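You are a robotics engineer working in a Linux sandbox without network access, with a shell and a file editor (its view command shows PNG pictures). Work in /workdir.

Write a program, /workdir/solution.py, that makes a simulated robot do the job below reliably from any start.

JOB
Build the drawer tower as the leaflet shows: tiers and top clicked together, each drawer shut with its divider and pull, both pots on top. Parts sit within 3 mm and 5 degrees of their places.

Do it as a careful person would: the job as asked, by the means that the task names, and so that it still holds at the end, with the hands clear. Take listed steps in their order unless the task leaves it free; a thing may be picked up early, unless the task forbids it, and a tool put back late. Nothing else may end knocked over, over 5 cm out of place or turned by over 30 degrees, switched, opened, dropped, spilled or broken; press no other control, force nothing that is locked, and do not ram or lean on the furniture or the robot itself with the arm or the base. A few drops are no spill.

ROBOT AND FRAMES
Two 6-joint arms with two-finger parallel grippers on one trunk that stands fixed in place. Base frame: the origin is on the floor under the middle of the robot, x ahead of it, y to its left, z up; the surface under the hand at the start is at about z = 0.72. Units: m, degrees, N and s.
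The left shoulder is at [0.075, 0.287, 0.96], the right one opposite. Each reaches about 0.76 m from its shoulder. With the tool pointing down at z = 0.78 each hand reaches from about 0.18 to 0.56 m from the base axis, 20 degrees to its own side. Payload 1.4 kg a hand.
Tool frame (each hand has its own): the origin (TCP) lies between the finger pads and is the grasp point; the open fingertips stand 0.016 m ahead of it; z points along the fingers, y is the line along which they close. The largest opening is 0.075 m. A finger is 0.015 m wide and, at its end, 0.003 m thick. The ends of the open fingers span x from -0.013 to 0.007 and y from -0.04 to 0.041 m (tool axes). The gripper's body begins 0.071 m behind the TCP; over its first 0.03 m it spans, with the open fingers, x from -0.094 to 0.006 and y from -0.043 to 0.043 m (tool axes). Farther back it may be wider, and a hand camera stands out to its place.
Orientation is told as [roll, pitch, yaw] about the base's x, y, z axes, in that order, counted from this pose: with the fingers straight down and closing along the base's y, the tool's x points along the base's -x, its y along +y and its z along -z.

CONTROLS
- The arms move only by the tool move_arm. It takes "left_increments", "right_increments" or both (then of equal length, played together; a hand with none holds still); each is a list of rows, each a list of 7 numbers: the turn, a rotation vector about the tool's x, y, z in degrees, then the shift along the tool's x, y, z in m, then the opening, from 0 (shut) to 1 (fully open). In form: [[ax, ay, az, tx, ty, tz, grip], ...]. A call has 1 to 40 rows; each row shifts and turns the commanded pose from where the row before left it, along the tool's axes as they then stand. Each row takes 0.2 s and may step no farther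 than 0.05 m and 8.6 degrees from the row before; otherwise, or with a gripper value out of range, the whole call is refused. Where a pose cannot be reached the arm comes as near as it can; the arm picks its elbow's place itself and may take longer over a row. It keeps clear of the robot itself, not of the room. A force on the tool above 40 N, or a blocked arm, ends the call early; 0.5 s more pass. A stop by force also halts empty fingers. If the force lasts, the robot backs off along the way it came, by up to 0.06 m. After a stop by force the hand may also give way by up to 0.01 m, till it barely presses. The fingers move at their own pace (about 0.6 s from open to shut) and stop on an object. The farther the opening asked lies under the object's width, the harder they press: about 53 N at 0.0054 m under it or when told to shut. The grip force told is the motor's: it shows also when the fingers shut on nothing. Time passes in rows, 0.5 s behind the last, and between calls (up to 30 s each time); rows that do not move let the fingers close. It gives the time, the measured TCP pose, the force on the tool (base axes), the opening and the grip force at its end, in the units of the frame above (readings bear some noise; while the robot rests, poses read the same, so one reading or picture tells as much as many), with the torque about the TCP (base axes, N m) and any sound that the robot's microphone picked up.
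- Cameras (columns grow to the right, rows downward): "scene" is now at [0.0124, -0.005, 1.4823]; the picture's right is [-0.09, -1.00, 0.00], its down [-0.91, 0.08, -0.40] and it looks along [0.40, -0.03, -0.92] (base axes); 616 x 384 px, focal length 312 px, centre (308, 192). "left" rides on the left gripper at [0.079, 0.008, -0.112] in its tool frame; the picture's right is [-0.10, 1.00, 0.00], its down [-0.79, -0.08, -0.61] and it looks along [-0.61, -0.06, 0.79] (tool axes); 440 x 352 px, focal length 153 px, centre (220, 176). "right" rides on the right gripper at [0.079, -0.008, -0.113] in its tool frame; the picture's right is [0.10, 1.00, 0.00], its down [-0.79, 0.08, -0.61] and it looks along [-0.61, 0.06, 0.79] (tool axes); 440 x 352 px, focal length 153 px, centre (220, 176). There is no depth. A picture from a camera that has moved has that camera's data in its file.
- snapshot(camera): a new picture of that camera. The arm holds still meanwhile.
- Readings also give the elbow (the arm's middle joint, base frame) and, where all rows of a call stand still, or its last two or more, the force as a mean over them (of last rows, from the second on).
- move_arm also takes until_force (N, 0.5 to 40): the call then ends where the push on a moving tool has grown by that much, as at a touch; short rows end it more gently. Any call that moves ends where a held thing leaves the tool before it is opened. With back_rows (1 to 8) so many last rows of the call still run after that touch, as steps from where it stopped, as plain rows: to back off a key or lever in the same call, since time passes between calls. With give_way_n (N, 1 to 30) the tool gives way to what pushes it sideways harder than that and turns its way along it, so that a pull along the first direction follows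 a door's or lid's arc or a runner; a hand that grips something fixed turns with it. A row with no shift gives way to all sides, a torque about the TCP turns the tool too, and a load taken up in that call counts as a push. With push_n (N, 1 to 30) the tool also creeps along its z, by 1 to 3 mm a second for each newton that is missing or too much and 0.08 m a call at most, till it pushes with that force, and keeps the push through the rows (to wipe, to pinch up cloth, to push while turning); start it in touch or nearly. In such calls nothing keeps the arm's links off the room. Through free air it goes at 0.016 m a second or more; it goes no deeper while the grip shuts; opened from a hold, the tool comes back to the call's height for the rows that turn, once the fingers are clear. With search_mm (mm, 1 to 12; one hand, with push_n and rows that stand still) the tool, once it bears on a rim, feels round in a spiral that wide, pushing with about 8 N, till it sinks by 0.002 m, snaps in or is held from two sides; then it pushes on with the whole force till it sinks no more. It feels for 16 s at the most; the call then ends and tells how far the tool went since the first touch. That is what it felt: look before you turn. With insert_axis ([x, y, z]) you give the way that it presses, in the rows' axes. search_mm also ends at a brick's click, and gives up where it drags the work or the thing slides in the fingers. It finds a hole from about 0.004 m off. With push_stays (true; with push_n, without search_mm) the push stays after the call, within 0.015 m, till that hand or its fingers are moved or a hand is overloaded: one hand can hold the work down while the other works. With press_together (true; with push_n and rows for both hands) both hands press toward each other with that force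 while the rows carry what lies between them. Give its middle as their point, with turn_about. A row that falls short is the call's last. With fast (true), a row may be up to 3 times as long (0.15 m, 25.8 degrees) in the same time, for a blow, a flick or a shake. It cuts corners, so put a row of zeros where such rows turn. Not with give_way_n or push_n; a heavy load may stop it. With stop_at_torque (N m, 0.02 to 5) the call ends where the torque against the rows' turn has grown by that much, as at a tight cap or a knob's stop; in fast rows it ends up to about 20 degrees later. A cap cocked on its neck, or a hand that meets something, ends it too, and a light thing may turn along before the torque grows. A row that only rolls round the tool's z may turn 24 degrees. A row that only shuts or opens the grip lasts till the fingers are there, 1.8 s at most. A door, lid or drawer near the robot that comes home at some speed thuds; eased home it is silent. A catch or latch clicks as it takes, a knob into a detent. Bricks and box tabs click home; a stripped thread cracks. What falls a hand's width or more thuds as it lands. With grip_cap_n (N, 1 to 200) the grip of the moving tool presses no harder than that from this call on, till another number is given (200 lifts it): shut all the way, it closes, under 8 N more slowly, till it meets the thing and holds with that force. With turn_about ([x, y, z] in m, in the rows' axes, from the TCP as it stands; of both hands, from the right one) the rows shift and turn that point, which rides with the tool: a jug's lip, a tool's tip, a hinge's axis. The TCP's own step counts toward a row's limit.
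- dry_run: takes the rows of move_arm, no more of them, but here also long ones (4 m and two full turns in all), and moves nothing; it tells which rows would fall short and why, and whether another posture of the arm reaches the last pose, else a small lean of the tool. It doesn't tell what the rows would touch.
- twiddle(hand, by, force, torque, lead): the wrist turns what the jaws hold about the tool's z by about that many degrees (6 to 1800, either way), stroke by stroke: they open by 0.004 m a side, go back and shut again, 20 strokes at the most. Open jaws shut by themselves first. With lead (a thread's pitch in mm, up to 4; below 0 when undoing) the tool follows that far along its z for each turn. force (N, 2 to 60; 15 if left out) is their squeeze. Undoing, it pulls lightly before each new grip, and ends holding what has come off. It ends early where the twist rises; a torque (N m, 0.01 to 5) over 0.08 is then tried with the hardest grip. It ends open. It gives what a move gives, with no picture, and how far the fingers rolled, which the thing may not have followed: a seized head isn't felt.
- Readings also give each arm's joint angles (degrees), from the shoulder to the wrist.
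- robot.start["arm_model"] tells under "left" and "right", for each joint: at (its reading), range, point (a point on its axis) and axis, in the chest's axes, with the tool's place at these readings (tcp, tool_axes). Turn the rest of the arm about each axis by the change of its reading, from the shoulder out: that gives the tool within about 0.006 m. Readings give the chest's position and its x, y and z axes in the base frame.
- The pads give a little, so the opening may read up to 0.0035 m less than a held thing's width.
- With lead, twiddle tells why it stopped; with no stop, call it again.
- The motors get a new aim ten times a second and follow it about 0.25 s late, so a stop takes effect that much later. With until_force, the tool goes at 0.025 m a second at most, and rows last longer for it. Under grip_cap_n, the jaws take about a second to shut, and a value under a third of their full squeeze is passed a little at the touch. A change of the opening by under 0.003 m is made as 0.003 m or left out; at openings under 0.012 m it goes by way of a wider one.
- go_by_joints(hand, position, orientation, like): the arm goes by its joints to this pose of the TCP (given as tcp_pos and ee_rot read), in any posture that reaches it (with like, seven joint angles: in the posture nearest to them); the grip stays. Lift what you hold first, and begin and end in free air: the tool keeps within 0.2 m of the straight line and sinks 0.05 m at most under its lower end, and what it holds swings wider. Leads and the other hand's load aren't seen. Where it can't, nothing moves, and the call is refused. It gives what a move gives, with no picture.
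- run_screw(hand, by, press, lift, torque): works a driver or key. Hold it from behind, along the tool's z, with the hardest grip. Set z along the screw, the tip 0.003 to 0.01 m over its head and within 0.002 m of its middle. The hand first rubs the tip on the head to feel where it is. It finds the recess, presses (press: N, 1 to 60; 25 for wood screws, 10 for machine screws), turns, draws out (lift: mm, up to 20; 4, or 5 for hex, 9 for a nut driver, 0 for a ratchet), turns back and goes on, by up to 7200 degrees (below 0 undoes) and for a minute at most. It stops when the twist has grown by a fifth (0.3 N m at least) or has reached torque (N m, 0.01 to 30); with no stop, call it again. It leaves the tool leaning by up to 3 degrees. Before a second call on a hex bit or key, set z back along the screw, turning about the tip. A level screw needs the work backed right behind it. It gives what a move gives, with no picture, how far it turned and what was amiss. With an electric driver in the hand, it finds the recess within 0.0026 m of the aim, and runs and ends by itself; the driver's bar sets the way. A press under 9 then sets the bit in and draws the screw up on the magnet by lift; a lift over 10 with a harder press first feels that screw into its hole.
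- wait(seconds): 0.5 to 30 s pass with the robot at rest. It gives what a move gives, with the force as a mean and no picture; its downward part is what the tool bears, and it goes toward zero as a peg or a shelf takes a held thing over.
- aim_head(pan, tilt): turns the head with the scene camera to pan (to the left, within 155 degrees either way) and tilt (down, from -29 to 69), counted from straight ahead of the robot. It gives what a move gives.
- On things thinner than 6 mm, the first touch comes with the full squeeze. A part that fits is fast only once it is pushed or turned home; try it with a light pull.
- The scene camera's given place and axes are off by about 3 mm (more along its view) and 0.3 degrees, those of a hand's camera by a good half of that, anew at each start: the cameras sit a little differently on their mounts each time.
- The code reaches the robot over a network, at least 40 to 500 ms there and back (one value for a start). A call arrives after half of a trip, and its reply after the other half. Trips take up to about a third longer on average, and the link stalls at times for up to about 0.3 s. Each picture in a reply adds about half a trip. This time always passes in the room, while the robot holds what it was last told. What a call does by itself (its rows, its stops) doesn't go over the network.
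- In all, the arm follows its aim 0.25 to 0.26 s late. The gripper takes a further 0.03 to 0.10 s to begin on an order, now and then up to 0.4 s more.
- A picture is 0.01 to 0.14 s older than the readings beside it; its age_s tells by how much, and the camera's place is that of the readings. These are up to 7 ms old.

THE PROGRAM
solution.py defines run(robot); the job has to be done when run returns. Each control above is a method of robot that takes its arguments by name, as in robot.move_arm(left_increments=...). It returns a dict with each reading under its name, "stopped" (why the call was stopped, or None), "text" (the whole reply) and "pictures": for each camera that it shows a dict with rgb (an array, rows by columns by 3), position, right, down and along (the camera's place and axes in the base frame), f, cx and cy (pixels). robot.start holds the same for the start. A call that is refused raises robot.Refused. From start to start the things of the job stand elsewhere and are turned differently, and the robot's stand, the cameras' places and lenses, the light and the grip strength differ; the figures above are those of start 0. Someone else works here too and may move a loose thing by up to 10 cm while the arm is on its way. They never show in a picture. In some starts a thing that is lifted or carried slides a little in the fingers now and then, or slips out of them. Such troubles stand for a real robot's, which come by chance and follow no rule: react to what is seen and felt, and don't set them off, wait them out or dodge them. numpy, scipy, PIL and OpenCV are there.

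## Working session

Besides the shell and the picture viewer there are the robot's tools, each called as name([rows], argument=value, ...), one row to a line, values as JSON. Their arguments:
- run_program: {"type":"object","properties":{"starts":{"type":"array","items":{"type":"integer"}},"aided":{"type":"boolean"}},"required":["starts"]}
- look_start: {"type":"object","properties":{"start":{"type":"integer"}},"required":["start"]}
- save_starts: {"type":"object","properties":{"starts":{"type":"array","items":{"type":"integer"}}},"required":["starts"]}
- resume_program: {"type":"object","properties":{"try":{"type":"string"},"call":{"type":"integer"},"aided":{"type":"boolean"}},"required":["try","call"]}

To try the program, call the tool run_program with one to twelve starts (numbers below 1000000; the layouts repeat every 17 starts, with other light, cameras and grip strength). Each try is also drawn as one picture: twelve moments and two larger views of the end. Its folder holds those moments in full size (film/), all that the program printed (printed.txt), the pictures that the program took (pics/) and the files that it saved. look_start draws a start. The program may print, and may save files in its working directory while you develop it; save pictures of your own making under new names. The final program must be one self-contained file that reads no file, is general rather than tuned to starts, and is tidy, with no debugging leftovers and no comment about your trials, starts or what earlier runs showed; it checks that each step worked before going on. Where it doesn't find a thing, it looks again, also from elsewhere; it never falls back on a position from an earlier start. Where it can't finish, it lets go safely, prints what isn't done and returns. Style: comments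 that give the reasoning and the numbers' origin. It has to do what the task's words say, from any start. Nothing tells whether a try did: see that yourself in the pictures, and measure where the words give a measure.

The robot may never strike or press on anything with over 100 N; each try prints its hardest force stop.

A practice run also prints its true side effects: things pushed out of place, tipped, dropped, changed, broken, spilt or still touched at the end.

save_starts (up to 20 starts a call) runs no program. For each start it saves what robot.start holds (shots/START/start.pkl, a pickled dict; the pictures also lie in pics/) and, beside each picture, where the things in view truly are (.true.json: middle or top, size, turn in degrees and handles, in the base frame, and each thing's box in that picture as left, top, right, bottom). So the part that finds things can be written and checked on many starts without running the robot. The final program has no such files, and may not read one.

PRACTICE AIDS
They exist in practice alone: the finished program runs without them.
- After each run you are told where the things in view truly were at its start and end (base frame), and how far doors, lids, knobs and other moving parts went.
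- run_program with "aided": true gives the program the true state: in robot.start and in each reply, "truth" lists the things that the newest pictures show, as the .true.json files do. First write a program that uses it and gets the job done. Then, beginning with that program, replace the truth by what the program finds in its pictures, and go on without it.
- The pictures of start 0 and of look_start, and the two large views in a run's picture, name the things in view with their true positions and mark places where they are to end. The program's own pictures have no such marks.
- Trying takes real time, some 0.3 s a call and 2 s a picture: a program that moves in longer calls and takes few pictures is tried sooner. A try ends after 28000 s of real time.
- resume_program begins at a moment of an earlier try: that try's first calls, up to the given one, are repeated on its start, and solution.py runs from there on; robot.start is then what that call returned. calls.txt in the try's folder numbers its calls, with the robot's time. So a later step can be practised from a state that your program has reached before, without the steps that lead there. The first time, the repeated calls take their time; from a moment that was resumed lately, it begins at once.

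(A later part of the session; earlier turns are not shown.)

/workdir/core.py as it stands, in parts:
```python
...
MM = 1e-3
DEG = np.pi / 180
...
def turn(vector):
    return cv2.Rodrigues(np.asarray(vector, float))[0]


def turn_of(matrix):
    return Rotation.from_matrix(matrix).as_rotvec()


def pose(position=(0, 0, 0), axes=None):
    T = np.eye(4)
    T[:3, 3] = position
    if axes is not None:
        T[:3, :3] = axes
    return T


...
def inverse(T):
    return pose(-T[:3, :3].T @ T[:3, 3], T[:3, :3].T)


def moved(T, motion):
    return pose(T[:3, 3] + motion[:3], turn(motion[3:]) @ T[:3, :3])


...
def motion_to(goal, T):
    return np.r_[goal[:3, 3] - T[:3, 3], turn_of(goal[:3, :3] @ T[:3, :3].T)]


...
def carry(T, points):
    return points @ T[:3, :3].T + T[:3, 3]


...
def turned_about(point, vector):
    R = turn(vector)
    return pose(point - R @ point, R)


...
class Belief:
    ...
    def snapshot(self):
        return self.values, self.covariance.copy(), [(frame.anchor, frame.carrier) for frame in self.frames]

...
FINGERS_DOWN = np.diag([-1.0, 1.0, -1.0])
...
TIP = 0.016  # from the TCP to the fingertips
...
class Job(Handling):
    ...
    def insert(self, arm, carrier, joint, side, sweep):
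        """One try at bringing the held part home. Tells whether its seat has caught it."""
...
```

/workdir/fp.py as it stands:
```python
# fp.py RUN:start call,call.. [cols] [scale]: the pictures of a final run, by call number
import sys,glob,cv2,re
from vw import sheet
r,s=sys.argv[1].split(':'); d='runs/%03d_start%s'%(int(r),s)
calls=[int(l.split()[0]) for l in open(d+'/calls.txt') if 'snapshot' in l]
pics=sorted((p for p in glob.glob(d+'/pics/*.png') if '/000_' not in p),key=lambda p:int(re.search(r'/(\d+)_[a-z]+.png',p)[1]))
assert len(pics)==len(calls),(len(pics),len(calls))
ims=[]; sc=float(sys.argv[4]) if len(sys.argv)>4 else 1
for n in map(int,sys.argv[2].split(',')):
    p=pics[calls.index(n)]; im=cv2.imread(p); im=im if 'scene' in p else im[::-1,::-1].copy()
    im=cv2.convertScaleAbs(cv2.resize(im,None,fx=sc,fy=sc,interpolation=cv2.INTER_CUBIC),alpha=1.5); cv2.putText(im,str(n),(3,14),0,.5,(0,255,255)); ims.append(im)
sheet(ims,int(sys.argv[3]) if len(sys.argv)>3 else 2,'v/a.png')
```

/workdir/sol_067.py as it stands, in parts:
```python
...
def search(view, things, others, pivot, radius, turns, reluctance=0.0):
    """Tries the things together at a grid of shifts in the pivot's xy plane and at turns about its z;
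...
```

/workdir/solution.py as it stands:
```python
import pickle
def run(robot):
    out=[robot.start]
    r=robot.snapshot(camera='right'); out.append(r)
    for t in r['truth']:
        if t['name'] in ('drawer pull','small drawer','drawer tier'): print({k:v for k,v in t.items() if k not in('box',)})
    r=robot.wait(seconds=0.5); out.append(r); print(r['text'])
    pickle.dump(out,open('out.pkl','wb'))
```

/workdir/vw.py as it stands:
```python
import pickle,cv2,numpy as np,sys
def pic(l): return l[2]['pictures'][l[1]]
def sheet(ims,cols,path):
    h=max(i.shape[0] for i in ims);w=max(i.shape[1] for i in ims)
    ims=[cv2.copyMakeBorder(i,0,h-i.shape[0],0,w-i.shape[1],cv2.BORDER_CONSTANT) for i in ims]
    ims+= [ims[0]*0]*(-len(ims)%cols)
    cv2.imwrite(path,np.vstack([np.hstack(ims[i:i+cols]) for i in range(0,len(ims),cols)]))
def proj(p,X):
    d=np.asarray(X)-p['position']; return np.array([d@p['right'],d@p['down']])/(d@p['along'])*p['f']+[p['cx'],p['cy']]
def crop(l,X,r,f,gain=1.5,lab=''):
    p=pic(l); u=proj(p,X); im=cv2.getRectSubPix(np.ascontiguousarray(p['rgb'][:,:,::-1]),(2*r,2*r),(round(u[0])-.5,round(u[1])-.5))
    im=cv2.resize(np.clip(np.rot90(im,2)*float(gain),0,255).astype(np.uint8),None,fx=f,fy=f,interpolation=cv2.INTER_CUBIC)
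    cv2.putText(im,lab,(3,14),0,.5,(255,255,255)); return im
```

```bash
cd /workdir && cp sol_067.py solution.py; for r in $(seq 40 66); do d=$(printf %03d $r); grep -H ' insert pull' runs/${d}_start*/log.txt 2>/dev/null; done > /tmp/ip.txt; wc -l /tmp/ip.txt; grep FAILED /tmp/ip.txt | sed 's/  */ /g' | cut -c6-170; grep -H WEDGED runs/*/log.txt | cut -c1-60 | uniq -c; python3 - <<'E'
import re,numpy as np
v=[]
for l in open('/tmp/ip.txt'):
    if ' OK ' in l: v.append([float(x) for x in re.search(r'\[([^\]]*)\]',l)[1].split()])
v=np.array(v); print(len(v)); print(np.percentile(v,[0,2,10,50,90,98,100],axis=0).round(1))
E
```

```text
281 /tmp/ip.txt
040_start235/log.txt: insert pull 1 FAILED [-0.3 0.3 6.4 -0.6 1.1 -0.3] true [0.7 0.6 7.2 0. ] tilt 6
040_start235/log.txt: insert pull -1 FAILED [ 0.8 -0.1 7.5 0. -1.6 2.1] true [-0.6 -0.2 8.2 2. ] tilt 9
040_start235/log.txt: insert pull 1 FAILED [-0. 0.4 8.2 -0.1 -0.2 0.6] true [-0.4 0.4 9.2 0. ] tilt 8
040_start235/log.txt: insert pull -1 FAILED [ 0.9 0.6 8.1 -0.3 -0.9 0.9] true [0.7 0.4 9.2 1. ] tilt 9
040_start235/log.txt: insert pull 1 FAILED [ 0.4 0.7 7.7 -0.4 0. 0.1] true [-0.4 0.9 9.2 0. ] tilt 8
040_start235/log.txt: insert pull 1 FAILED [-1.2 2.4 17.5 0.5 -0.4 0.5] true [-4.6 6.8 -0.8 0. ] tilt 9
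040_start235/log.txt: insert pull -1 FAILED [-1.6 2.9 17.3 0.6 0.1 0.8] true [-4.6 15.2 -2.8 1. ] tilt 9
040_start235/log.txt: insert pull 1 FAILED [-1.5 1. 17.8 0.3 0.3 1. ] true [-4.7 8.2 -0.8 1. ] tilt 8
040_start235/log.txt: insert pull -1 FAILED [-1.2 -0.3 17. -0. -0.2 0.1] true ?
040_start235/log.txt: insert pull 1 FAILED [-1.1 2.1 18.2 0.3 0.5 0.3] true [-4.4 11.8 -0.8 0. ] tilt 9
040_start235/log.txt: insert pull 1 FAILED [ 0.4 -2.6 16.6 -0.6 -0.1 1.1] true ?
040_start235/log.txt: insert pull -1 FAILED [-1. -1.4 14.6 -0.3 -0.8 0.4] true ?
040_start235/log.txt: insert pull 1 FAILED [ 0.3 -8. 16.8 -1.5 0.4 0.6] true ?
040_start235/log.txt: insert pull -1 FAILED [-1.9 2.3 16.9 0.6 0. 0.3] true ?
040_start235/log.txt: insert pull 1 FAILED [ 0.7 -5.6 17.1 -1. -0. 0.4] true ?
040_start235/log.txt: insert pull 1 FAILED [-1. -3.2 15.2 -0.2 0.5 0.2] true ?
040_start235/log.txt: insert pull -1 FAILED [-0.9 -2.1 10.4 -0.8 -0.3 0.5] true ?
040_start235/log.txt: insert pull 1 FAILED [ 1.1 -7.6 14.4 -0.7 1. 1.6] true ?
040_start235/log.txt: insert pull -1 FAILED [-0.7 -1.7 10.6 -0.9 -0.6 0.4] true ?
040_start235/log.txt: insert pull 1 FAILED [ 0.7 -5.9 11.4 -1. 0.2 1.2] true ?
040_start235/log.txt: insert pull 1 FAILED [ 0.1 0.4 9.1 -0.3 -0.3 -0.2] true ?
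040_start235/log.txt: insert pull 1 FAILED [ 4.2 -4. 9.6 -0.8 -0.2 1.3] true ?
040_start240/log.txt: insert pull 1 FAILED [-2.4 1.4 16.8 0.2 0. -2.9] true [ 1.3 0.5 19.2 -4. ] tilt 3
040_start241/log.txt: insert pull 1 FAILED [ 3.8 1.3 16.8 0.2 0.2 -0.1] true [ 1.4 -0.2 19.2 0. ] tilt 1
040_start241/log.txt: insert pull -1 FAILED [-3.3 0.8 16.6 0.5 0.7 0.3] true [-3.8 0.5 19.2 1. ] tilt 1
040_start241/log.txt: insert pull 1 FAILED [ 4.7 1.3 16.8 0.7 0. -0.2] true [ 4.7 0.6 19.2 0. ] tilt 2
040_start242/log.txt: insert pull 1 FAILED [ 2.2 0.5 18.3 0.5 0.4 -0.1] true [ 0.7 0.6 19.2 0. ] tilt 1
040_start242/log.txt: insert pull 1 FAILED [ 1.5 0.4 18.3 0.6 0.6 -0.3] true [ 1.4 -0.2 18.2 0. ] tilt 1
040_start242/log.txt: insert pull 1 FAILED [ 1.8 0.2 18.7 0.1 0.4 -0. ] true [ 1.4 -0.2 19.2 0. ] tilt 1
040_start242/log.txt: insert pull 1 FAILED [11.3 -1.2 19.5 0. -1.7 0.3] true [11.3 -1.6 19.2 0. ] tilt 1
040_start242/log.txt: insert pull 1 FAILED [ 1.3 0.3 18.7 0.3 0.6 -0.1] true [ 2.1 0.6 19.2 0. ] tilt 1
040_start242/log.txt: insert pull 1 FAILED [11. -0.3 20.1 0.2 2.2 0. ] true [12. -0.9 19.2 0. ] tilt 2
040_start242/log.txt: insert pull 1 FAILED [10. -0.4 20.2 0. -1.6 0.1] true [11.3 -0.2 19.2 0. ] tilt 5
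040_start242/log.txt: insert pull 1 FAILED [ 0.3 -0.8 19.3 0.6 0.4 -0.2] true [ 0.3 -0.2 18.2 -1. ] tilt 3
040_start242/log.txt: insert pull 1 FAILED [11. -0.6 20.4 -0.1 -1.5 0.2] true [11.6 -0.4 19.2 0. ] tilt 5
040_start242/log.txt: insert pull 1 FAILED [ 5.8 0.3 18.3 0.6 -2.2 -0.2] true [ 6. 1.1 18.2 -1. ] tilt 10
040_start242/log.txt: insert pull 1 FAILED [ 0.3 0.1 18.4 0.2 0.6 -0.2] true [ 1.7 -0.2 19.2 -1. ] tilt 2
041_start239/log.txt: insert pull 1 FAILED [ 1.5 0.2 18.2 0. -0.1 -0.6] true [ 2.8 -0.2 19.2 -1. ] tilt 0
041_start239/log.txt: insert pull 1 FAILED [-1.2 -1.5 18.1 -0.2 0.2 -0.1] true [-0. -1.6 19.2 0. ] tilt 0
041_start239/log.txt: insert pull 2 FAILED [-0.7 -3.5 18.8 -0.6 0.5 -0.4] true [ 0.7 -3.7 19.2 0. ] tilt 1
041_start239/log.txt: insert pull 2 FAILED [ 2.3 -0.3 18.6 -0. -0. -0.1] true [ 3.5 -0.9 19.2 0. ] tilt 1
041_start251/log.txt: insert pull 1 FAILED [-3.8 2.1 18.9 0.8 0.9 -0.3] true [-3.9 1.3 18.2 -1. ] tilt 2
044_start1/log.txt: insert pull 1 FAILED [-1.1 -1.5 18.5 -0.5 0.5 -0.5] true [ 0.7 -2.3 19.2 0. ] tilt 2
045_start6/log.txt: insert pull 1 FAILED [ 0.6 -0. 17.9 0.1 0.1 -0.3] true [ 2.8 -0.2 19.2 0. ] tilt 0
048_start3/log.txt: insert pull 1 FAILED [ 4.5 0.6 18.3 0.1 -0.4 0.2] true [ 3.5 0.6 19.2 1. ] tilt 0
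052_start323/log.txt: insert pull 1 FAILED [-1.1 0.4 17.4 0.1 0.3 -0.3] true [ 1.4 -0.2 18.2 0. ] tilt 1
052_start325/log.txt: insert pull 1 FAILED [ 0.8 0.1 18.1 -0.1 0.5 -0.4] true [ 3.1 -0.2 19.2 -1. ] tilt 1
052_start325/log.txt: insert pull -1 FAILED [-2.2 -3.1 18.4 -0.8 -0.1 0.1] true [ 0. -3. 20.2 0. ] tilt 1
052_start326/log.txt: insert pull 1 FAILED [ 0.6 -2.2 18.2 -0.2 0.4 0.3] true [-0.2 -3. 20.2 0. ] tilt 1
052_start326/log.txt: insert pull 1 FAILED [ 0.4 -2.3 18.4 -0.9 0.6 0.5] true [-0.2 -3. 20.2 0. ] tilt 1
052_start326/log.txt: insert pull 2 FAILED [-2.9 2.7 18. 0.3 0. -2. ] true [-5. 2.8 19.2 -3. ] tilt 0
052_start326/log.txt: insert pull 2 FAILED [-3. 2.6 18.2 0.3 0.2 -2.1] true [-3.7 2.1 19.2 -3. ] tilt 1
052_start326/log.txt: insert pull 1 FAILED [ 0.1 -1.1 18.3 -0.2 0.7 0.1] true [-1.2 -2.4 20.2 -1. ] tilt 1
052_start326/log.txt: insert pull 1 FAILED [ 3.7 1. 18.5 0.5 0.1 -0.4] true [ 3.3 0.2 19.2 -1. ] tilt 1
052_start328/log.txt: insert pull 1 FAILED [-0.8 -3.7 18.2 0.2 0.3 -0.4] true [ 0.7 -5.1 19.2 -1. ] tilt 1
052_start329/log.txt: insert pull 1 FAILED [ 0.8 -0. 19.1 0.1 0.7 -0.8] true [ 1.4 -1.6 19.2 -1. ] tilt 1
052_start330/log.txt: insert pull 1 FAILED [-0.6 -1.8 19.4 -0.1 0.9 -0.1] true [ 0. -3. 19.2 0. ] tilt 1
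052_start331/log.txt: insert pull 1 FAILED [ 2.5 -0.4 18.2 0.6 0.3 -0.6] true [ 3.5 -0.9 19.2 -1. ] tilt 1
053_start334/log.txt: insert pull 1 FAILED [ 0.1 -2.1 18.4 -0.5 2.1 0.2] true [ 1.2 -3. 20.2 0. ] tilt 1
053_start334/log.txt: insert pull 1 FAILED [-0.2 -2.7 19.1 -0.5 0.7 -0.4] true [ 1.2 -3. 19.2 0. ] tilt 1
059_start2/log.txt: insert pull 1 FAILED [ 1. 0.7 18.2 0.2 0.7 -0.4] true [ 2.8 -0.2 19.2 -1. ] tilt 0
060_start11/log.txt: insert pull 1 FAILED [ 2.8 -0.8 18. 0.4 -0.2 0.1] true [ 0.7 -2.3 19.2 1. ] tilt 0
060_start11/log.txt: insert pull -1 FAILED [-4.7 0.4 17.7 0.8 0.5 0.2] true [-6.4 -0.9 19.2 1. ] tilt 1
061_start7/log.txt: insert pull 1 FAILED [ 4.9 -0. 17.9 0.3 -1. -0. ] true [ 2.8 -0.2 19.2 0. ] tilt 1
061_start7/log.txt: insert pull 1 FAILED [ 1.5 -2. 18.3 -0.2 0.2 0.7] true [ 0. -1.6 19.2 0. ] tilt 0
      2 runs/060_start13/log.txt:!! WEDGED
      1 runs/060_start16/log.txt:!! WEDGED
      2 runs/060_start7/log.txt:!! WEDGED
216
[[-2.6 -0.9 -2.4 -0.8 -1.4 -1.8]
 [-2.2 -0.4 -2.  -0.7 -0.4 -1.2]
 [-1.4 -0.2 -1.6 -0.6 -0.1 -0.6]
 [-0.5  0.2 -0.9 -0.4  0.1 -0.1]
 [ 0.4  0.6 -0.2 -0.1  0.4  0.2]
 [ 0.9  0.8  0.2 -0.   0.6  0.5]
 [ 1.2  1.1  3.1  0.1  0.8  1.1]]
```

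```bash
cd /workdir && cat src/40_arm.py
```

```text
# ---------------------------------------------------------------------------------------------
# The arms. "Angles" are those of the links, which differ from what the motors read.
# ---------------------------------------------------------------------------------------------

JOINTS = [0, 1, 3, 4, 5, 6]  # of the seven readings, the third belongs to no joint
FINGERS_DOWN = np.diag([-1.0, 1.0, -1.0])
FULL_OPENING = 0.075
# Measured in free air: how far friction keeps each motor behind its aim, the play between motor and
# link to either side (only the unloaded first joint shows it), the trunk's lean, and how far each
# joint gives per metre that the gripper's weight has of leverage on it.
LAG = np.array([0.16, 0.33, 0.25, 0.2, 0.22, 0.25]) * DEG
PLAY = np.array([0.13, 0, 0, 0, 0, 0]) * DEG
LEAN = np.array([0, -1.1 * DEG, 0])
SAG = np.array([0, 0.7, 1.5, 5, 10, 10]) * DEG
STIFFNESS = np.array([75, 75, 75, 11.5, 11.5, 11.5])  # N m a radian, from pressing on the board
GRIPPER_WEIGHT_AT = np.array([-0.03, 0, -0.11])
UNEXPLAINED = np.array([0.07, 0.04, 0.06, 0.1, 0.1, 0.15]) * DEG  # what that model leaves, anew after a move
# The gripper as the robot sees it when it keeps clear of itself; this and trunk_gaps are fitted to dry_run.
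KEPT_OFF = Solid([box(-89, 7, -65, 65, -130, -41), box(-45, 8, -48, 48, -41, 16), box(0, 93, -19, 19, -139, -109)]).skin(0.02)


def trunk_gaps(tools):
    """How far each tool pose is from where the robot stops short of its plate or of an arm's foot."""
    x, y, z = (KEPT_OFF @ tools[:, :3, :3].swapaxes(1, 2) + tools[:, None, :3, 3]).T
    plate = np.max([x - 0.16, np.abs(y) - 0.435, 0.782 - z, z - 0.863], 0)
    foot = np.maximum(np.hypot(x - 0.06, np.abs(y) - 0.3) - 0.062, 0.8 - z)
    return np.minimum(plate, foot).min(0)


class Chain:
    """The arm's kinematics, for many sets of angles at once."""

    def __init__(self, start, side):
        model = start['arm_model'][side]
        chest = pose(start['chest position'], np.array(start['chest axes']).T)
        self.zero, self.limits = np.radians(model['at'])[JOINTS], np.radians(model['range'])[JOINTS]
        self.points = carry(chest, np.array(model['point'])[JOINTS])
        self.axes = unit(np.array(model['axis'])[JOINTS] @ chest[:3, :3].T)
        self.tool = chest @ pose(model['tcp'], squared_up(np.array(model['tool_axes']).T))
        self.twists = np.array([np.r_[np.c_[skew(axis), np.cross(point, axis)], [np.zeros(4)]]
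                                for axis, point in zip(self.axes, self.points)])

    def forward(self, angles):
        """The tool's poses, and their motion with each joint."""
        change = (angles - self.zero)[..., None, None]
        steps = np.eye(4) + np.sin(change) * self.twists + (1 - np.cos(change)) * (self.twists @ self.twists)
        for joint in range(1, 6):
            steps[..., joint, :, :] = steps[..., joint - 1, :, :] @ steps[..., joint, :, :]
        T = steps[..., 5, :, :] @ self.tool
        axes = (steps[..., :3, :3] @ self.axes[:, :, None])[..., 0]
        points = (steps[..., :3, :3] @ self.points[:, :, None])[..., 0] + steps[..., :3, 3]
        return T, np.concatenate([np.cross(axes, T[..., None, :3, 3] - points), axes], -1).swapaxes(-1, -2)

    def usual_angles(self, goals):
        """A start for solve: elbow up, the wrist straight, turned and rolled toward the goals."""
        wrist = goals[:, :3, 3] - 0.15 * goals[:, :3, 2] - self.points[0]
        home = self.tool[:3, 3] - self.points[0]
        angles = np.tile(np.radians([0, 30, 85, 60, 90, 0]), (len(goals), 1))
        angles[:, 0] = self.zero[0] + self.axes[0, 2] * (np.arctan2(wrist[:, 1], wrist[:, 0]) - np.arctan2(*home[1::-1]))
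        T, jacobian = self.forward(angles)
        left = T[:, :3, :3].swapaxes(1, 2) @ goals[:, :3, :3]
        sense = (jacobian[:, 3:, 5] * T[:, :3, 2]).sum(1)
        angles[:, 5] = sense * np.arctan2(left[:, 1, 0] - left[:, 0, 1], left[:, 0, 0] + left[:, 1, 1])
        return angles

    def solve(self, goals, near=None):
        """The angles for each goal, and whether they meet it."""
        angles = self.usual_angles(goals) if near is None else np.ones((len(goals), 1)) * near
        unsolved = np.arange(len(goals))
        for _ in range(16):
            T, jacobian = self.forward(angles[unsolved])
            miss = np.c_[goals[unsolved, :3, 3] - T[:, :3, 3], turn_of(goals[unsolved, :3, :3] @ T[:, :3, :3].swapaxes(1, 2))]
            across = jacobian.swapaxes(1, 2)
            step = np.linalg.solve(across @ jacobian + 1e-5 * np.eye(6), across @ miss[..., None])[..., 0]
            angles[unsolved] += step / np.maximum(np.abs(step).max(1, keepdims=True) / 0.5, 1)
            unsolved = unsolved[np.abs(miss).max(1) > 3e-5]
            if not len(unsolved):
                break
        angles[:, 5] = wrapped(angles[:, 5])
        return angles, ~np.isin(np.arange(len(goals)), unsolved)


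class Hand(Frame):
    """Where the tool truly is. Its values: each joint's offset, sag and passing error, and the shift and
    turn of the arm's foot. The deviations are the spread among such arms, measured with their cameras."""

    def __init__(self, belief, chain, motors):
        deviations = np.r_[np.array([0.3, 1, 1, 3, 3, 3]) * DEG, np.array([0, 1.5, 2.5, 2, 3, 3]) * DEG, UNEXPLAINED,
                           spread((8, 5, 4), (0.4, 0.3, 0.3))]
        super().__init__(belief, np.eye(4), deviations)
        self.chain, self.motors, self.play = chain, motors, np.zeros(6)
        self.barred = []  # tool poses at which the robot stopped short of itself

    def leverage(self, angles):
        T, jacobian = self.chain.forward(angles)
        arm = (T[..., :3, :3] @ GRIPPER_WEIGHT_AT)[..., None]
        return jacobian[..., 4, :] * arm[..., 0, :] - jacobian[..., 3, :] * arm[..., 1, :] - jacobian[..., 2, :]

    def misreading(self, angles):
        """By how much the links' angles exceed the motors', play aside."""
        offset, sag, passing, _ = self.belief.values[self.slot].reshape(4, 6)
        return offset + passing + (SAG + sag) * self.leverage(angles)

    def refresh(self):
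        error, foot = self.belief.values[self.slot[18:]], self.chain.points[0]
        self.foot = pose(error[:3]) @ turned_about(foot, LEAN + error[3:])
        self.angles = self.motors + self.play + self.misreading(self.motors)
        T, jacobian = self.chain.forward(self.angles)
        self.pose = self.foot @ T
        self.jacobian = self.share_of(None)
        self.jacobian[:, self.slot] = np.c_[jacobian, jacobian * self.leverage(self.motors), jacobian, lever(T[:3, 3] - foot)]

    def advance(self, track):
        """Takes note of the motors' angles in the order in which they were passed."""
        travel = 0.0
        for motors in track:
            self.play = np.clip(self.play - (motors - self.motors), -PLAY, PLAY)
            travel += np.abs(motors - self.motors).max()
            self.motors = motors
        kept, slot = np.exp(-travel / (8 * DEG)), self.slot[12:18]
        self.belief.mix(slot, kept * np.eye(len(self.belief.values))[slot], np.sqrt(1 - kept ** 2) * UNEXPLAINED)
        values = self.belief.values.copy()
        values[slot] *= kept
        self.belief.set(values)

    def unsettle(self):
        self.loosen(np.r_[np.zeros(12), 4 * UNEXPLAINED, np.zeros(6)])

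    def poses(self, angles):
        return self.foot @ self.chain.forward(angles)[0]

    def solve(self, goals, near=None):
        """The angles for each goal, and how far the motors then stay inside their ranges (-1 out of reach)."""
        angles, met = self.chain.solve(inverse(self.foot) @ np.asarray(goals), near)
        motors, limits = angles - self.misreading(angles), self.chain.limits
        return angles, np.where(met, np.minimum(motors - limits[:, 0], limits[:, 1] - motors).min(1), -1)

    def trunk_room(self, angles):
        """The gaps to the trunk, up to 5 cm; less near poses where it has proved to be closer."""
        tools, room = self.chain.forward(angles - self.misreading(angles))[0], np.full(len(angles), 0.05)
        near = tools[:, 0, 3] < 0.36
        room[near] = np.minimum(trunk_gaps(tools[near]), 0.05)
        for T in self.barred:
            apart = distances(tools, T) + 0.08 * np.linalg.norm(tools[:, :3, :3] - T[:3, :3], axis=(1, 2))
            room -= np.clip(trunk_gaps(T[None]) + 4 * MM, 4 * MM, 0.06) * np.clip(2 - apart / 0.04, 0, 1)
        return room


class Arm:
    """Moves one arm through given link angles, making up for friction and play."""

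    def __init__(self, robot, belief, side):
        self.robot, self.side, self.reply = robot, side, robot.start
        self.chain = Chain(robot.start, side)
        self.hand = Hand(belief, self.chain, self.read_motors())
        self.mount = inverse(self.read_pose()) @ camera_pose(robot.start['pictures'][side])
        self.camera = Frame(belief, self.mount, spread((1.7, 1.7, 2.2), 0.2), self.hand)
        self.held, self.opening = None, FULL_OPENING
        # The aim is what the motors were last told, heading the way each last went (-1 to 1), and
        # droop what lies between aim and motors besides friction, as from a load.
        self.aim, self.heading, self.droop = self.hand.motors, np.zeros(6), np.zeros(6)
        self.in_step, self.snaps = True, 0
        self.bound_for, self.shunned = None, []  # the angles of its last errand, and of those that came to grief

    def reading(self, name):
        return self.reply[self.side + '_' + name]

    def read_pose(self):
        R = Rotation.from_euler('xyz', self.reading('ee_rot'), degrees=True).as_matrix()
        return pose(self.reading('tcp_pos'), R @ FINGERS_DOWN)

    def read_motors(self):
        """The pose reads finer than the joint angles do, so these are worked out from it."""
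        return self.chain.solve(self.read_pose()[None], np.radians(self.reading('joint angles'))[JOINTS])[0][0]

    def note(self, reply, track=()):
        self.reply = reply
        self.snaps += 'snap' in str(reply.get('heard'))
        self.hand.advance([*track, self.read_motors()])

    def solids(self):
        T, half = self.hand.pose, self.reading('gripper_width') / 2
        return [(PALM, T, None), (STALK, T, None)] + [(FINGERS[s], T @ pose((0, s * half, 0)), None) for s in (-1, 1)]

    def picture(self):
        reply = self.robot.snapshot(camera=self.side)
        picture = reply['pictures'][self.side]
        self.snaps += 'snap' in str(reply.get('heard'))
        tool = camera_pose(picture) @ inverse(self.mount)
        self.hand.advance(self.chain.solve(tool[None], self.hand.motors)[0])
        return picture

    def aims_for(self, path, pace, extra):
        """The motors' aims for a path, cut into rows (which may turn by 8.6 degrees); also the heading at its end."""
        angles, heading, aims = self.hand.angles, self.heading, [self.aim]
        for target, more in zip(path, extra):
            heading = np.clip(heading + (target - angles) / (0.04 * DEG), -1, 1)
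            aim = target - self.hand.misreading(target) + (PLAY + LAG) * heading + self.droop + more
            speeds = np.einsum('kij,j->ki', self.chain.forward(np.linspace(aims[-1], aim, 12))[1], aim - aims[-1])
            shift, turning = np.linalg.norm(speeds.reshape(-1, 2, 3), axis=2).max(0)
            count = int(max(shift / pace, max(turning, np.abs(aim - aims[-1]).max()) / (7.5 * DEG))) + 1
            aims += list(np.linspace(aims[-1], aim, count + 1)[1:])
            angles = target
        return aims[1:], heading

    def increments(self, aims):
        poses = self.chain.forward(np.array([self.aim, *aims]))[0]
        steps = [inverse(a) @ b for a, b in zip(poses, poses[1:])]
        return [np.r_[np.degrees(turn_of(T[:3, :3])), T[:3, 3], self.opening / FULL_OPENING].tolist() for T in steps]

    def follow(self, path, pace=0.04, free=True, extra=None, **options):
        """Goes through a list of angles, pace metres a row at most. Tells whether all rows ran."""
        aims, heading = self.aims_for(path, pace, np.zeros((len(path), 6)) if extra is None else extra)
        for first in range(0, len(aims), 40):
            part = slice(first, first + 40)
            reply = self.robot.move_arm(**{self.side + '_increments': self.increments(aims[part])}, **options)
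            if reply['stopped'] or 'out of reach' in reply['text']:
                self.note(reply)
                if "robot's body" in reply['text']:
                    self.hand.barred.append(self.read_pose())
                self.lose_step()
                return False
            self.note(reply, aims[part][:-2] if free else ())
            self.aim = aims[part][-1]
        self.heading = heading
        if free:
            behind = self.aim - self.hand.motors - LAG * heading - self.droop
            if (np.abs(self.chain.forward(self.aim)[1] @ behind) > spread(25, 5)).any():  # far more than friction explains
                self.lose_step()
                return False
            self.droop += 0.5 * np.clip(behind, -DEG, DEG)
        return True

    def give(self, angles, force, point):
        """How far the joints give when the tool presses down with a force at a point. Aiming that much
        beyond the contact presses straight, where aiming lower would bend the soft wrist aside."""
        T, jacobian = self.chain.forward(angles)
        push = np.array([0, 0, -force])
        return jacobian.T @ np.r_[push, np.cross(point - (self.hand.foot @ T)[:3, 3], push)] / STIFFNESS

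    def lose_step(self):
        """After a stop the commanded pose is known only roughly: about where the arm is."""
        self.aim, self.heading, self.droop, self.in_step = self.hand.motors, np.zeros(6), np.zeros(6), False

    def regain_step(self):
        """In free air: go_by_joints takes an absolute pose, which makes the commanded one known again."""
        if not self.in_step:
            self.aim = self.hand.motors
            T = self.chain.forward(self.aim)[0]
            angles = Rotation.from_matrix(T[:3, :3] @ FINGERS_DOWN).as_euler('xyz', degrees=True)
            with contextlib.suppress(self.robot.Refused):  # as at a joint's limit; it is tried again before the next way
                self.note(self.robot.go_by_joints(hand=self.side, position=T[:3, 3].tolist(), orientation=angles.tolist(),
                                                  like=self.reading('joint angles')))
                self.in_step = True
            self.heading, self.droop = np.zeros(6), np.zeros(6)

    def line(self, *goals, spacing=0.01):
        """The angles for straight lines through these tool poses; None if out of reach."""
        poses = [self.hand.pose]
        for goal in goals:
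            start = poses[-1]
            motion = motion_to(goal, start)
            count = int(max(np.linalg.norm(motion[:3]) / spacing, np.linalg.norm(motion[3:]) / (4 * DEG))) + 1
            poses += [moved(start, motion * (i + 1) / count) for i in range(count)]
        angles, margin = self.hand.solve(poses[1:], self.hand.angles)
        return list(angles) if margin.min() > 0 else None

    def grip(self, opening, **options):
        self.opening = opening
        rows = [[0, 0, 0, 0, 0, 0, opening / FULL_OPENING]]
        self.note(self.robot.move_arm(**{self.side + '_increments': rows}, **options))
        return self.reading('gripper_width')
```

```bash
cd /workdir && cat > uj.py <<'E'
"""dev: ways out of the jam at 067_start502 call 311"""
from dv import *
def main(robot,variant):
    r=robot.start
    R=Rotation.from_euler('xyz',r['right_ee_rot'],degrees=True).as_matrix()@FINGERS_DOWN if 'right_ee_rot' in r else None
    if R is None:
        r=robot.wait(seconds=.5); R=Rotation.from_euler('xyz',r['right_ee_rot'],degrees=True).as_matrix()@FINGERS_DOWN
    P=turn(-47*DEG*Z)
    def go(d,pace=.004):
        d=R.T@P@np.array(d)*MM; n=int(np.linalg.norm(d)/pace)+1
        return robot.move_arm(right_increments=[[0,0,0,*(d/n),0]]*n)
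    def tell(tag):
        tr=robot.snapshot(camera='right')['truth']
        top=lambda name:max((t for t in tr if t['name']==name),key=lambda t:t['centre'][2])
        p,d,t=top('drawer pull'),top('small drawer'),top('drawer tier')
        print(tag,'pull',(P.T@(np.array(p['centre'])-(.325,-.067,.846))/MM).round(1),'drawer',(P.T@(np.array(d['centre'])-(.373,-.023,.839))/MM).round(1),d['tilt'],'tier',t['centre'][:2],t['yaw'])
    for d in variant:
        go(d); tell(str(d))
E
cat > solution.py <<'E'
import sys; sys.path.insert(0,'/workdir')
import uj
def run(robot): uj.main(robot,[(3,-6,6),(0,0,18),(0,0,-18),(-7,-3,0),(0,0,18)])
E
```

```text
(no output)
```

resume_program(try="067_start502", call=311, aided=true)

```text
start 502: the program ran to its end; ended at 546 s after 10 calls; force stops 0; side effects: tower pull2 is still touched; picture: runs/069_start502/film.png
truly, at the start (base frame, m): drawer tier middle [0.596, 0.001, 0.751], turned -107.0 degrees; drawer pull middle [0.32, -0.155, 0.736], turned -6.0 degrees; small drawer middle [0.375, 0.2, 0.743], turned -94.0 degrees; drawer divider middle [0.585, -0.28, 0.741], turned -90.0 degrees; drawer pull middle [0.298, -0.25, 0.736], turned 124.0 degrees; small drawer middle [0.403, -0.066, 0.743], turned -89.0 degrees; drawer divider middle [0.533, -0.28, 0.741], turned -90.0 degrees; drawer divider middle [0.481, -0.28, 0.741], turned -90.0 degrees; drawer pull middle [0.345, -0.283, 0.736], turned 105.0 degrees; small drawer middle [0.405, 0.395, 0.743], turned -138.0 degrees; pen cup middle [0.434, -0.178, 0.756], turned -3.0 degrees; clip pot middle [0.456, 0.073, 0.743], turned -111.0 degrees; drawer tier middle [0.569, 0.362, 0.751], turned -88.0 degrees; drawer tier middle [0.52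, 0.186, 0.751], turned 82.0 degrees; top tray middle [0.545, -0.14, 0.736], turned -94.0 degrees; work board middle [0.46, 0.02, 0.727], turned -90.0 degrees
truly, at the end (base frame, m): drawer tier middle [0.374, -0.022, 0.751], turned -47.0 degrees; drawer pull middle [0.325, -0.067, 0.757], turned -47.0 degrees; drawer divider middle [0.585, -0.28, 0.741], turned -90.0 degrees; drawer pull middle [0.325, -0.067, 0.802], turned -47.0 degrees; drawer pull middle [0.321, -0.076, 0.863], turned -47.0 degrees; small drawer middle [0.371, -0.025, 0.84], turned -47.0 degrees; pen cup middle [0.434, -0.178, 0.756], turned -3.0 degrees; clip pot middle [0.456, 0.073, 0.743], turned -111.0 degrees; drawer tier middle [0.374, -0.022, 0.795], turned -47.0 degrees; drawer tier middle [0.374, -0.022, 0.839], turned -47.0 degrees; top tray middle [0.545, -0.14, 0.736], turned -94.0 degrees; work board middle [0.46, 0.02, 0.727], turned -90.0 degrees
(3, -6, 6) pull [ 5.2 -6.2 15. ] drawer [0. 0. 0.] 0 tier [0.374, -0.022] -47.0
(0, 0, 18) pull [ 4.5 -8.3 19. ] drawer [ 0.  -1.4  3. ] 1 tier [0.374, -0.022] -47.0
(0, 0, -18) pull [ 5.2 -6.2 15. ] drawer [0. 0. 0.] 0 tier [0.374, -0.022] -47.0
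(-7, -3, 0) pull [ 4.5 -6.9 15. ] drawer [0. 0. 0.] 0 tier [0.374, -0.022] -47.0
(0, 0, 18) pull [ 3.9 -9.1 17. ] drawer [ 0.1 -2.8  1. ] 1 tier [0.374, -0.022] -47.0
```

```bash
cd /workdir && cat > uj.py <<'E'
"""dev: ways out of the jam at 067_start502 call 311"""
from dv import *
def main(robot,variant):
    r=robot.wait(seconds=.5); R=Rotation.from_euler('xyz',r['right_ee_rot'],degrees=True).as_matrix()@FINGERS_DOWN
    P=turn(-47*DEG*Z); S=[pose((0,0,0),R)]
    def go(d,pace=.004):
        d=np.r_[d,0,0,0][:6]; T=S[0]; tip=carry(T,TIP*Z)
        G=pose(P@d[:3]*MM)@turned_about(tip,P@d[3:]*DEG)@T
        n=int(max(np.linalg.norm((G-T)[:3,3])/pace,np.linalg.norm(d[3:])/4))+1; m=motion_to(G,T)
        Ts=[moved(T,m*i/n) for i in range(n+1)]; st=[inverse(a)@b for a,b in zip(Ts,Ts[1:])]; S[0]=G
        return robot.move_arm(right_increments=[[*np.degrees(turn_of(s[:3,:3])),*s[:3,3],0] for s in st])
    def tell(tag,r):
        tr=robot.snapshot(camera='right')['truth']
        top=lambda name:max((t for t in tr if t['name']==name),key=lambda t:t['centre'][2])
        p,d,t=top('drawer pull'),top('small drawer'),top('drawer tier')
        print(tag,'pull',(P.T@(np.array(p['centre'])-(.325,-.067,.846))/MM).round(1),p['tilt'],'drawer',(P.T@(np.array(d['centre'])-(.373,-.023,.839))/MM).round(1),d['tilt'],'tier',t['centre'],t['yaw'],t['tilt'],r['right_wrist_force'])
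    for d in variant: tell(str(d),go(d))
E
cat > solution.py <<'E'
import sys; sys.path.insert(0,'/workdir')
import uj
def run(robot): uj.main(robot,[(5,-8,16),(0,0,20),(0,0,-20),(0,0,0,0,10,0),(0,0,0,0,-20,0),(0,0,0,0,10,0),(0,0,20)])
E
```

```text
(no output)
```

resume_program(try="067_start502", call=311, aided=true)

```text
start 502: the program ran to its end; ended at 552 s after 15 calls; force stops 0; side effects: tower pull2 is still touched; picture: runs/070_start502/film.png
truly, at the start (base frame, m): drawer tier middle [0.596, 0.001, 0.751], turned -107.0 degrees; drawer pull middle [0.32, -0.155, 0.736], turned -6.0 degrees; small drawer middle [0.375, 0.2, 0.743], turned -94.0 degrees; drawer divider middle [0.585, -0.28, 0.741], turned -90.0 degrees; drawer pull middle [0.298, -0.25, 0.736], turned 124.0 degrees; small drawer middle [0.403, -0.066, 0.743], turned -89.0 degrees; drawer divider middle [0.533, -0.28, 0.741], turned -90.0 degrees; drawer divider middle [0.481, -0.28, 0.741], turned -90.0 degrees; drawer pull middle [0.345, -0.283, 0.736], turned 105.0 degrees; small drawer middle [0.405, 0.395, 0.743], turned -138.0 degrees; pen cup middle [0.434, -0.178, 0.756], turned -3.0 degrees; clip pot middle [0.456, 0.073, 0.743], turned -111.0 degrees; drawer tier middle [0.569, 0.362, 0.751], turned -88.0 degrees; drawer tier middle [0.52, 0.186, 0.751], turned 82.0 degrees; top tray middle [0.545, -0.14, 0.736], turned -94.0 degrees; work board middle [0.46, 0.02, 0.727], turned -90.0 degrees
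truly, at the end (base frame, m): drawer tier middle [0.374, -0.022, 0.751], turned -47.0 degrees; drawer pull middle [0.325, -0.067, 0.757], turned -47.0 degrees; drawer divider middle [0.585, -0.28, 0.741], turned -90.0 degrees; drawer pull middle [0.325, -0.067, 0.802], turned -47.0 degrees; drawer pull middle [0.32, -0.076, 0.876], turned -46.0 degrees; small drawer middle [0.37, -0.025, 0.839], turned -46.0 degrees; pen cup middle [0.434, -0.178, 0.756], turned -3.0 degrees; clip pot middle [0.456, 0.073, 0.743], turned -111.0 degrees; drawer tier middle [0.374, -0.022, 0.795], turned -47.0 degrees; drawer tier middle [0.374, -0.022, 0.839], turned -47.0 degrees; top tray middle [0.545, -0.14, 0.736], turned -94.0 degrees; work board middle [0.46, 0.02, 0.727], turned -90.0 degrees
(5, -8, 16) pull [ 5.2 -6.2 15. ] 0 drawer [0. 0. 0.] 0 tier [0.374, -0.022, 0.839] -47.0 0 [1.5, 1.2, 2.0]
(0, 0, 20) pull [ 4.6 -9.7 29. ] 1 drawer [ 0.1 -4.2  0. ] 0 tier [0.374, -0.022, 0.839] -47.0 0 [0.7, 0.4, -1.6]
(0, 0, -20) pull [ 5.2 -7.6 20. ] 0 drawer [ 0.1 -4.2  0. ] 0 tier [0.374, -0.022, 0.839] -47.0 0 [0.6, 0.7, 4.7]
(0, 0, 0, 0, 10, 0) pull [ 6.6 -6.1 22. ] 10 drawer [-0.6 -3.6  0. ] 0 tier [0.374, -0.022, 0.839] -47.0 0 [-4.2, -2.7, 2.2]
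(0, 0, 0, 0, -20, 0) pull [ 3.8 -6.2 19. ] 9 drawer [-0.6 -3.6  0. ] 0 tier [0.374, -0.022, 0.839] -47.0 0 [-0.8, -1.6, 2.8]
(0, 0, 0, 0, 10, 0) pull [ 5.2 -6.2 20. ] 1 drawer [-0.6 -3.6  0. ] 0 tier [0.374, -0.022, 0.839] -47.0 0 [-3.2, -2.9, 1.0]
(0, 0, 20) pull [ 3.2 -9.8 30. ] 1 drawer [-0.6 -3.6  0. ] 0 tier [0.374, -0.022, 0.839] -47.0 0 [3.2, 2.4, -1.4]
```

```bash
cd /workdir && cat > solution.py <<'E'
import sys; sys.path.insert(0,'/workdir')
import uj
def run(robot): uj.main(robot,[(0,0,0),(0,0,22),(0,0,-22),(0,0,0,0,10,0),(0,0,0,0,-20,0),(0,0,0,0,10,0),(0,0,22)])
E
```

```text
(no output)
```

resume_program(try="067_start502", call=314, aided=true)

```text
start 502: the program ran to its end; ended at 555 s after 15 calls; force stops 0; side effects: tower pull2 is still touched; picture: runs/071_start502/film.png
truly, at the start (base frame, m): drawer tier middle [0.596, 0.001, 0.751], turned -107.0 degrees; drawer pull middle [0.32, -0.155, 0.736], turned -6.0 degrees; small drawer middle [0.375, 0.2, 0.743], turned -94.0 degrees; drawer divider middle [0.585, -0.28, 0.741], turned -90.0 degrees; drawer pull middle [0.298, -0.25, 0.736], turned 124.0 degrees; small drawer middle [0.403, -0.066, 0.743], turned -89.0 degrees; drawer divider middle [0.533, -0.28, 0.741], turned -90.0 degrees; drawer divider middle [0.481, -0.28, 0.741], turned -90.0 degrees; drawer pull middle [0.345, -0.283, 0.736], turned 105.0 degrees; small drawer middle [0.405, 0.395, 0.743], turned -138.0 degrees; pen cup middle [0.434, -0.178, 0.756], turned -3.0 degrees; clip pot middle [0.456, 0.073, 0.743], turned -111.0 degrees; drawer tier middle [0.569, 0.362, 0.751], turned -88.0 degrees; drawer tier middle [0.52, 0.186, 0.751], turned 82.0 degrees; top tray middle [0.545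, -0.14, 0.736], turned -94.0 degrees; work board middle [0.46, 0.02, 0.727], turned -90.0 degrees
truly, at the end (base frame, m): drawer tier middle [0.374, -0.022, 0.751], turned -47.0 degrees; drawer pull middle [0.325, -0.067, 0.757], turned -47.0 degrees; drawer divider middle [0.585, -0.28, 0.741], turned -90.0 degrees; drawer pull middle [0.325, -0.067, 0.802], turned -47.0 degrees; drawer pull middle [0.321, -0.074, 0.876], turned -47.0 degrees; small drawer middle [0.373, -0.023, 0.839], turned -47.0 degrees; pen cup middle [0.434, -0.178, 0.756], turned -3.0 degrees; clip pot middle [0.456, 0.073, 0.743], turned -111.0 degrees; drawer tier middle [0.374, -0.022, 0.795], turned -47.0 degrees; drawer tier middle [0.374, -0.022, 0.839], turned -47.0 degrees; top tray middle [0.545, -0.14, 0.736], turned -94.0 degrees; work board middle [0.46, 0.02, 0.727], turned -90.0 degrees
(0, 0, 0) pull [ 4.5 -6.9 16. ] 1 drawer [0. 0. 0.] 0 tier [0.374, -0.022, 0.839] -47.0 0 [1.0, -0.1, 2.5]
(0, 0, 22) pull [ 4.5 -6.9 30. ] 2 drawer [ 0.1 -2.8  7. ] 7 tier [0.374, -0.022, 0.839] -47.0 0 [4.5, 1.6, -1.3]
(0, 0, -22) pull [ 4.5 -6.9 16. ] 1 drawer [0. 0. 0.] 0 tier [0.374, -0.022, 0.839] -47.0 0 [0.5, -0.1, 2.4]
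(0, 0, 0, 0, 10, 0) pull [ 1.7 -7.  14. ] 10 drawer [0. 0. 0.] 0 tier [0.374, -0.022, 0.839] -47.0 0 [-2.8, -1.1, -0.4]
(0, 0, 0, 0, -20, 0) pull [ 2.4 -7.7 12. ] 10 drawer [0. 0. 0.] 0 tier [0.374, -0.022, 0.839] -47.0 0 [0.8, 0.0, 0.0]
(0, 0, 0, 0, 10, 0) pull [ 1.7 -7.  11. ] 1 drawer [0. 0. 0.] 0 tier [0.374, -0.022, 0.839] -47.0 0 [-1.9, -1.6, -1.3]
(0, 0, 22) pull [ 2.4 -7.7 30. ] 1 drawer [0. 0. 0.] 0 tier [0.374, -0.022, 0.839] -47.0 0 [0.2, -0.1, -1.7]
```

```bash
cd /workdir && cp sol_067.py solution.py; for s in 500 510; do echo == $s; cat runs/067_start$s/printed.txt; python3 - <<E
import re
L=[l.split() for l in open('runs/067_start$s/calls.txt')]
import glob
pics=sorted((p for p in glob.glob('runs/067_start$s/pics/*.png') if '/000_' not in p),key=lambda p:int(re.search(r'/(\d+)_[a-z]+.png',p)[1]))
it=iter(pics); s=''
for l in L:
    if l[-1]=='snapshot': s+=' %s%s'%(l[0],re.search(r'_([a-z])[a-z]+.png',next(it))[1])
print(s)
E
done
```

```text
== 500
Setback: the fingers missed the top tray
The drawer tower is built.
 3s 5l 7l 9l 12r 14r 16r 18s 20r 21s 23r 25r 27r 29r 31r 37r 39r 42r 45r 48l 50l 56l 58l 61l 64l 65s 68r 70r 76r 79r 85r 88r 89s 91r 93r 98r 101r 106r 109r 110s 112r 114r 116r 122s 124r 127r 130r 133r 134s 137l 139l 144l 147l 150l 153l 155l 160s 163r 169r 172r 175r 178r 179s 181r 183r 188r 191r 196r 199r 200s 202r 204r 206r 214s 216r 219r 222r 225r 226s 229l 231l 237l 240l 242l 245l 247l 253s 255l 257l 265l 267l 270l 273l 275l 277l 282l 285l 288l 291l 292s 295r 297r 305r 307r 310r 313r 315r 317r 322r 325r 329r 332r 333s 335r 337r 339r 344s 346r 349r 352r 355r 356s 358r 360r 370s 371s 372s 374r 376r 378r 380r 382r 393r 396r 399r 402r 404r 410s 413l 415l 421l 424l 427l 430l 431s 434r 436r 441r 444r 448r 451r 453r 455r 457r
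== 510
Setback: the fingers missed the pull
The drawer tower is built.
 3s 5l 7l 9l 12r 14r 16r 17s 19s 21r 23r 25r 27r 29r 35r 37r 40r 43r 46l 48l 54l 56l 59l 62l 64l 66l 72l 74l 77l 80l 81s 84r 86r 93r 96r 99r 106r 107s 109r 111r 120s 121s 122s 124l 126l 128l 131r 133r 140r 142r 145r 148r 150r 152r 158r 161r 165r 168r 169s 171r 173r 175r 181s 183r 186r 192r 195r 196s 199l 201l 207l 210l 213l 216l 218l 225s 228r 230r 235r 237r 240r 243r 245r 247r 252r 255r 257r 260r 263r 268r 271r 272s 274r 276r 282r 285r 290r 293r 294s 296r 298r 300r 305s 307r 310r 315r 318r 319s 322l 324l 329l 332l 335l 338l 340l 346s 348l 350l 356l 358l 361l 364l 366l 368l 376l 379l 384l 387l 388s 391r 397r 400r 404r 407r 408s 410r 412r 414r 419s 421r 424r 428r 431r 432s 434r 436r 443r 446r 449r 452r 454r 463s 466l 468l 475l 478l 481l 484l 485s 488r 490r 495r 498r 502r 505r 507r 509r 511r 516r
```

```bash
cd /workdir && python3 fp.py 67:500 358,360,371,374 4 0.9 && cp v/a.png v/b.png && python3 fp.py 67:510 109,111,121,133 4 0.9 && python3 -c "
import cv2,numpy as np
a,b=cv2.imread('v/b.png'),cv2.imread('v/a.png'); w=max(a.shape[1],b.shape[1])
cv2.imwrite('v/a.png',np.vstack([np.pad(x,((0,0),(0,w-x.shape[1]),(0,0))) for x in (a,b)]))"; sed -n 358,372p runs/067_start500/calls.txt | tr '\n' ';'; echo; sed -n 108,122p runs/067_start510/calls.txt | tr '\n' ';'
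```

```text
358 614.5 s snapshot;359 616.3 s move_arm;360 616.5 s snapshot;361 634.9 s move_arm;362 636.2 s move_arm;363 637.2 s move_arm;364 638.1 s move_arm;365 639.3 s move_arm;366 640.4 s move_arm;367 641.6 s move_arm;368 643.7 s move_arm;369 647.7 s move_arm;370 648.0 s snapshot;371 648.5 s snapshot;372 648.9 s snapshot;
108 184.7 s move_arm;109 184.8 s snapshot;110 186.0 s move_arm;111 186.1 s snapshot;112 187.7 s move_arm;113 188.5 s move_arm;114 190.4 s move_arm;115 191.8 s move_arm;116 192.6 s move_arm;117 193.6 s move_arm;118 195.7 s move_arm;119 198.3 s move_arm;120 198.5 s snapshot;121 198.8 s snapshot;122 199.0 s snapshot;
```

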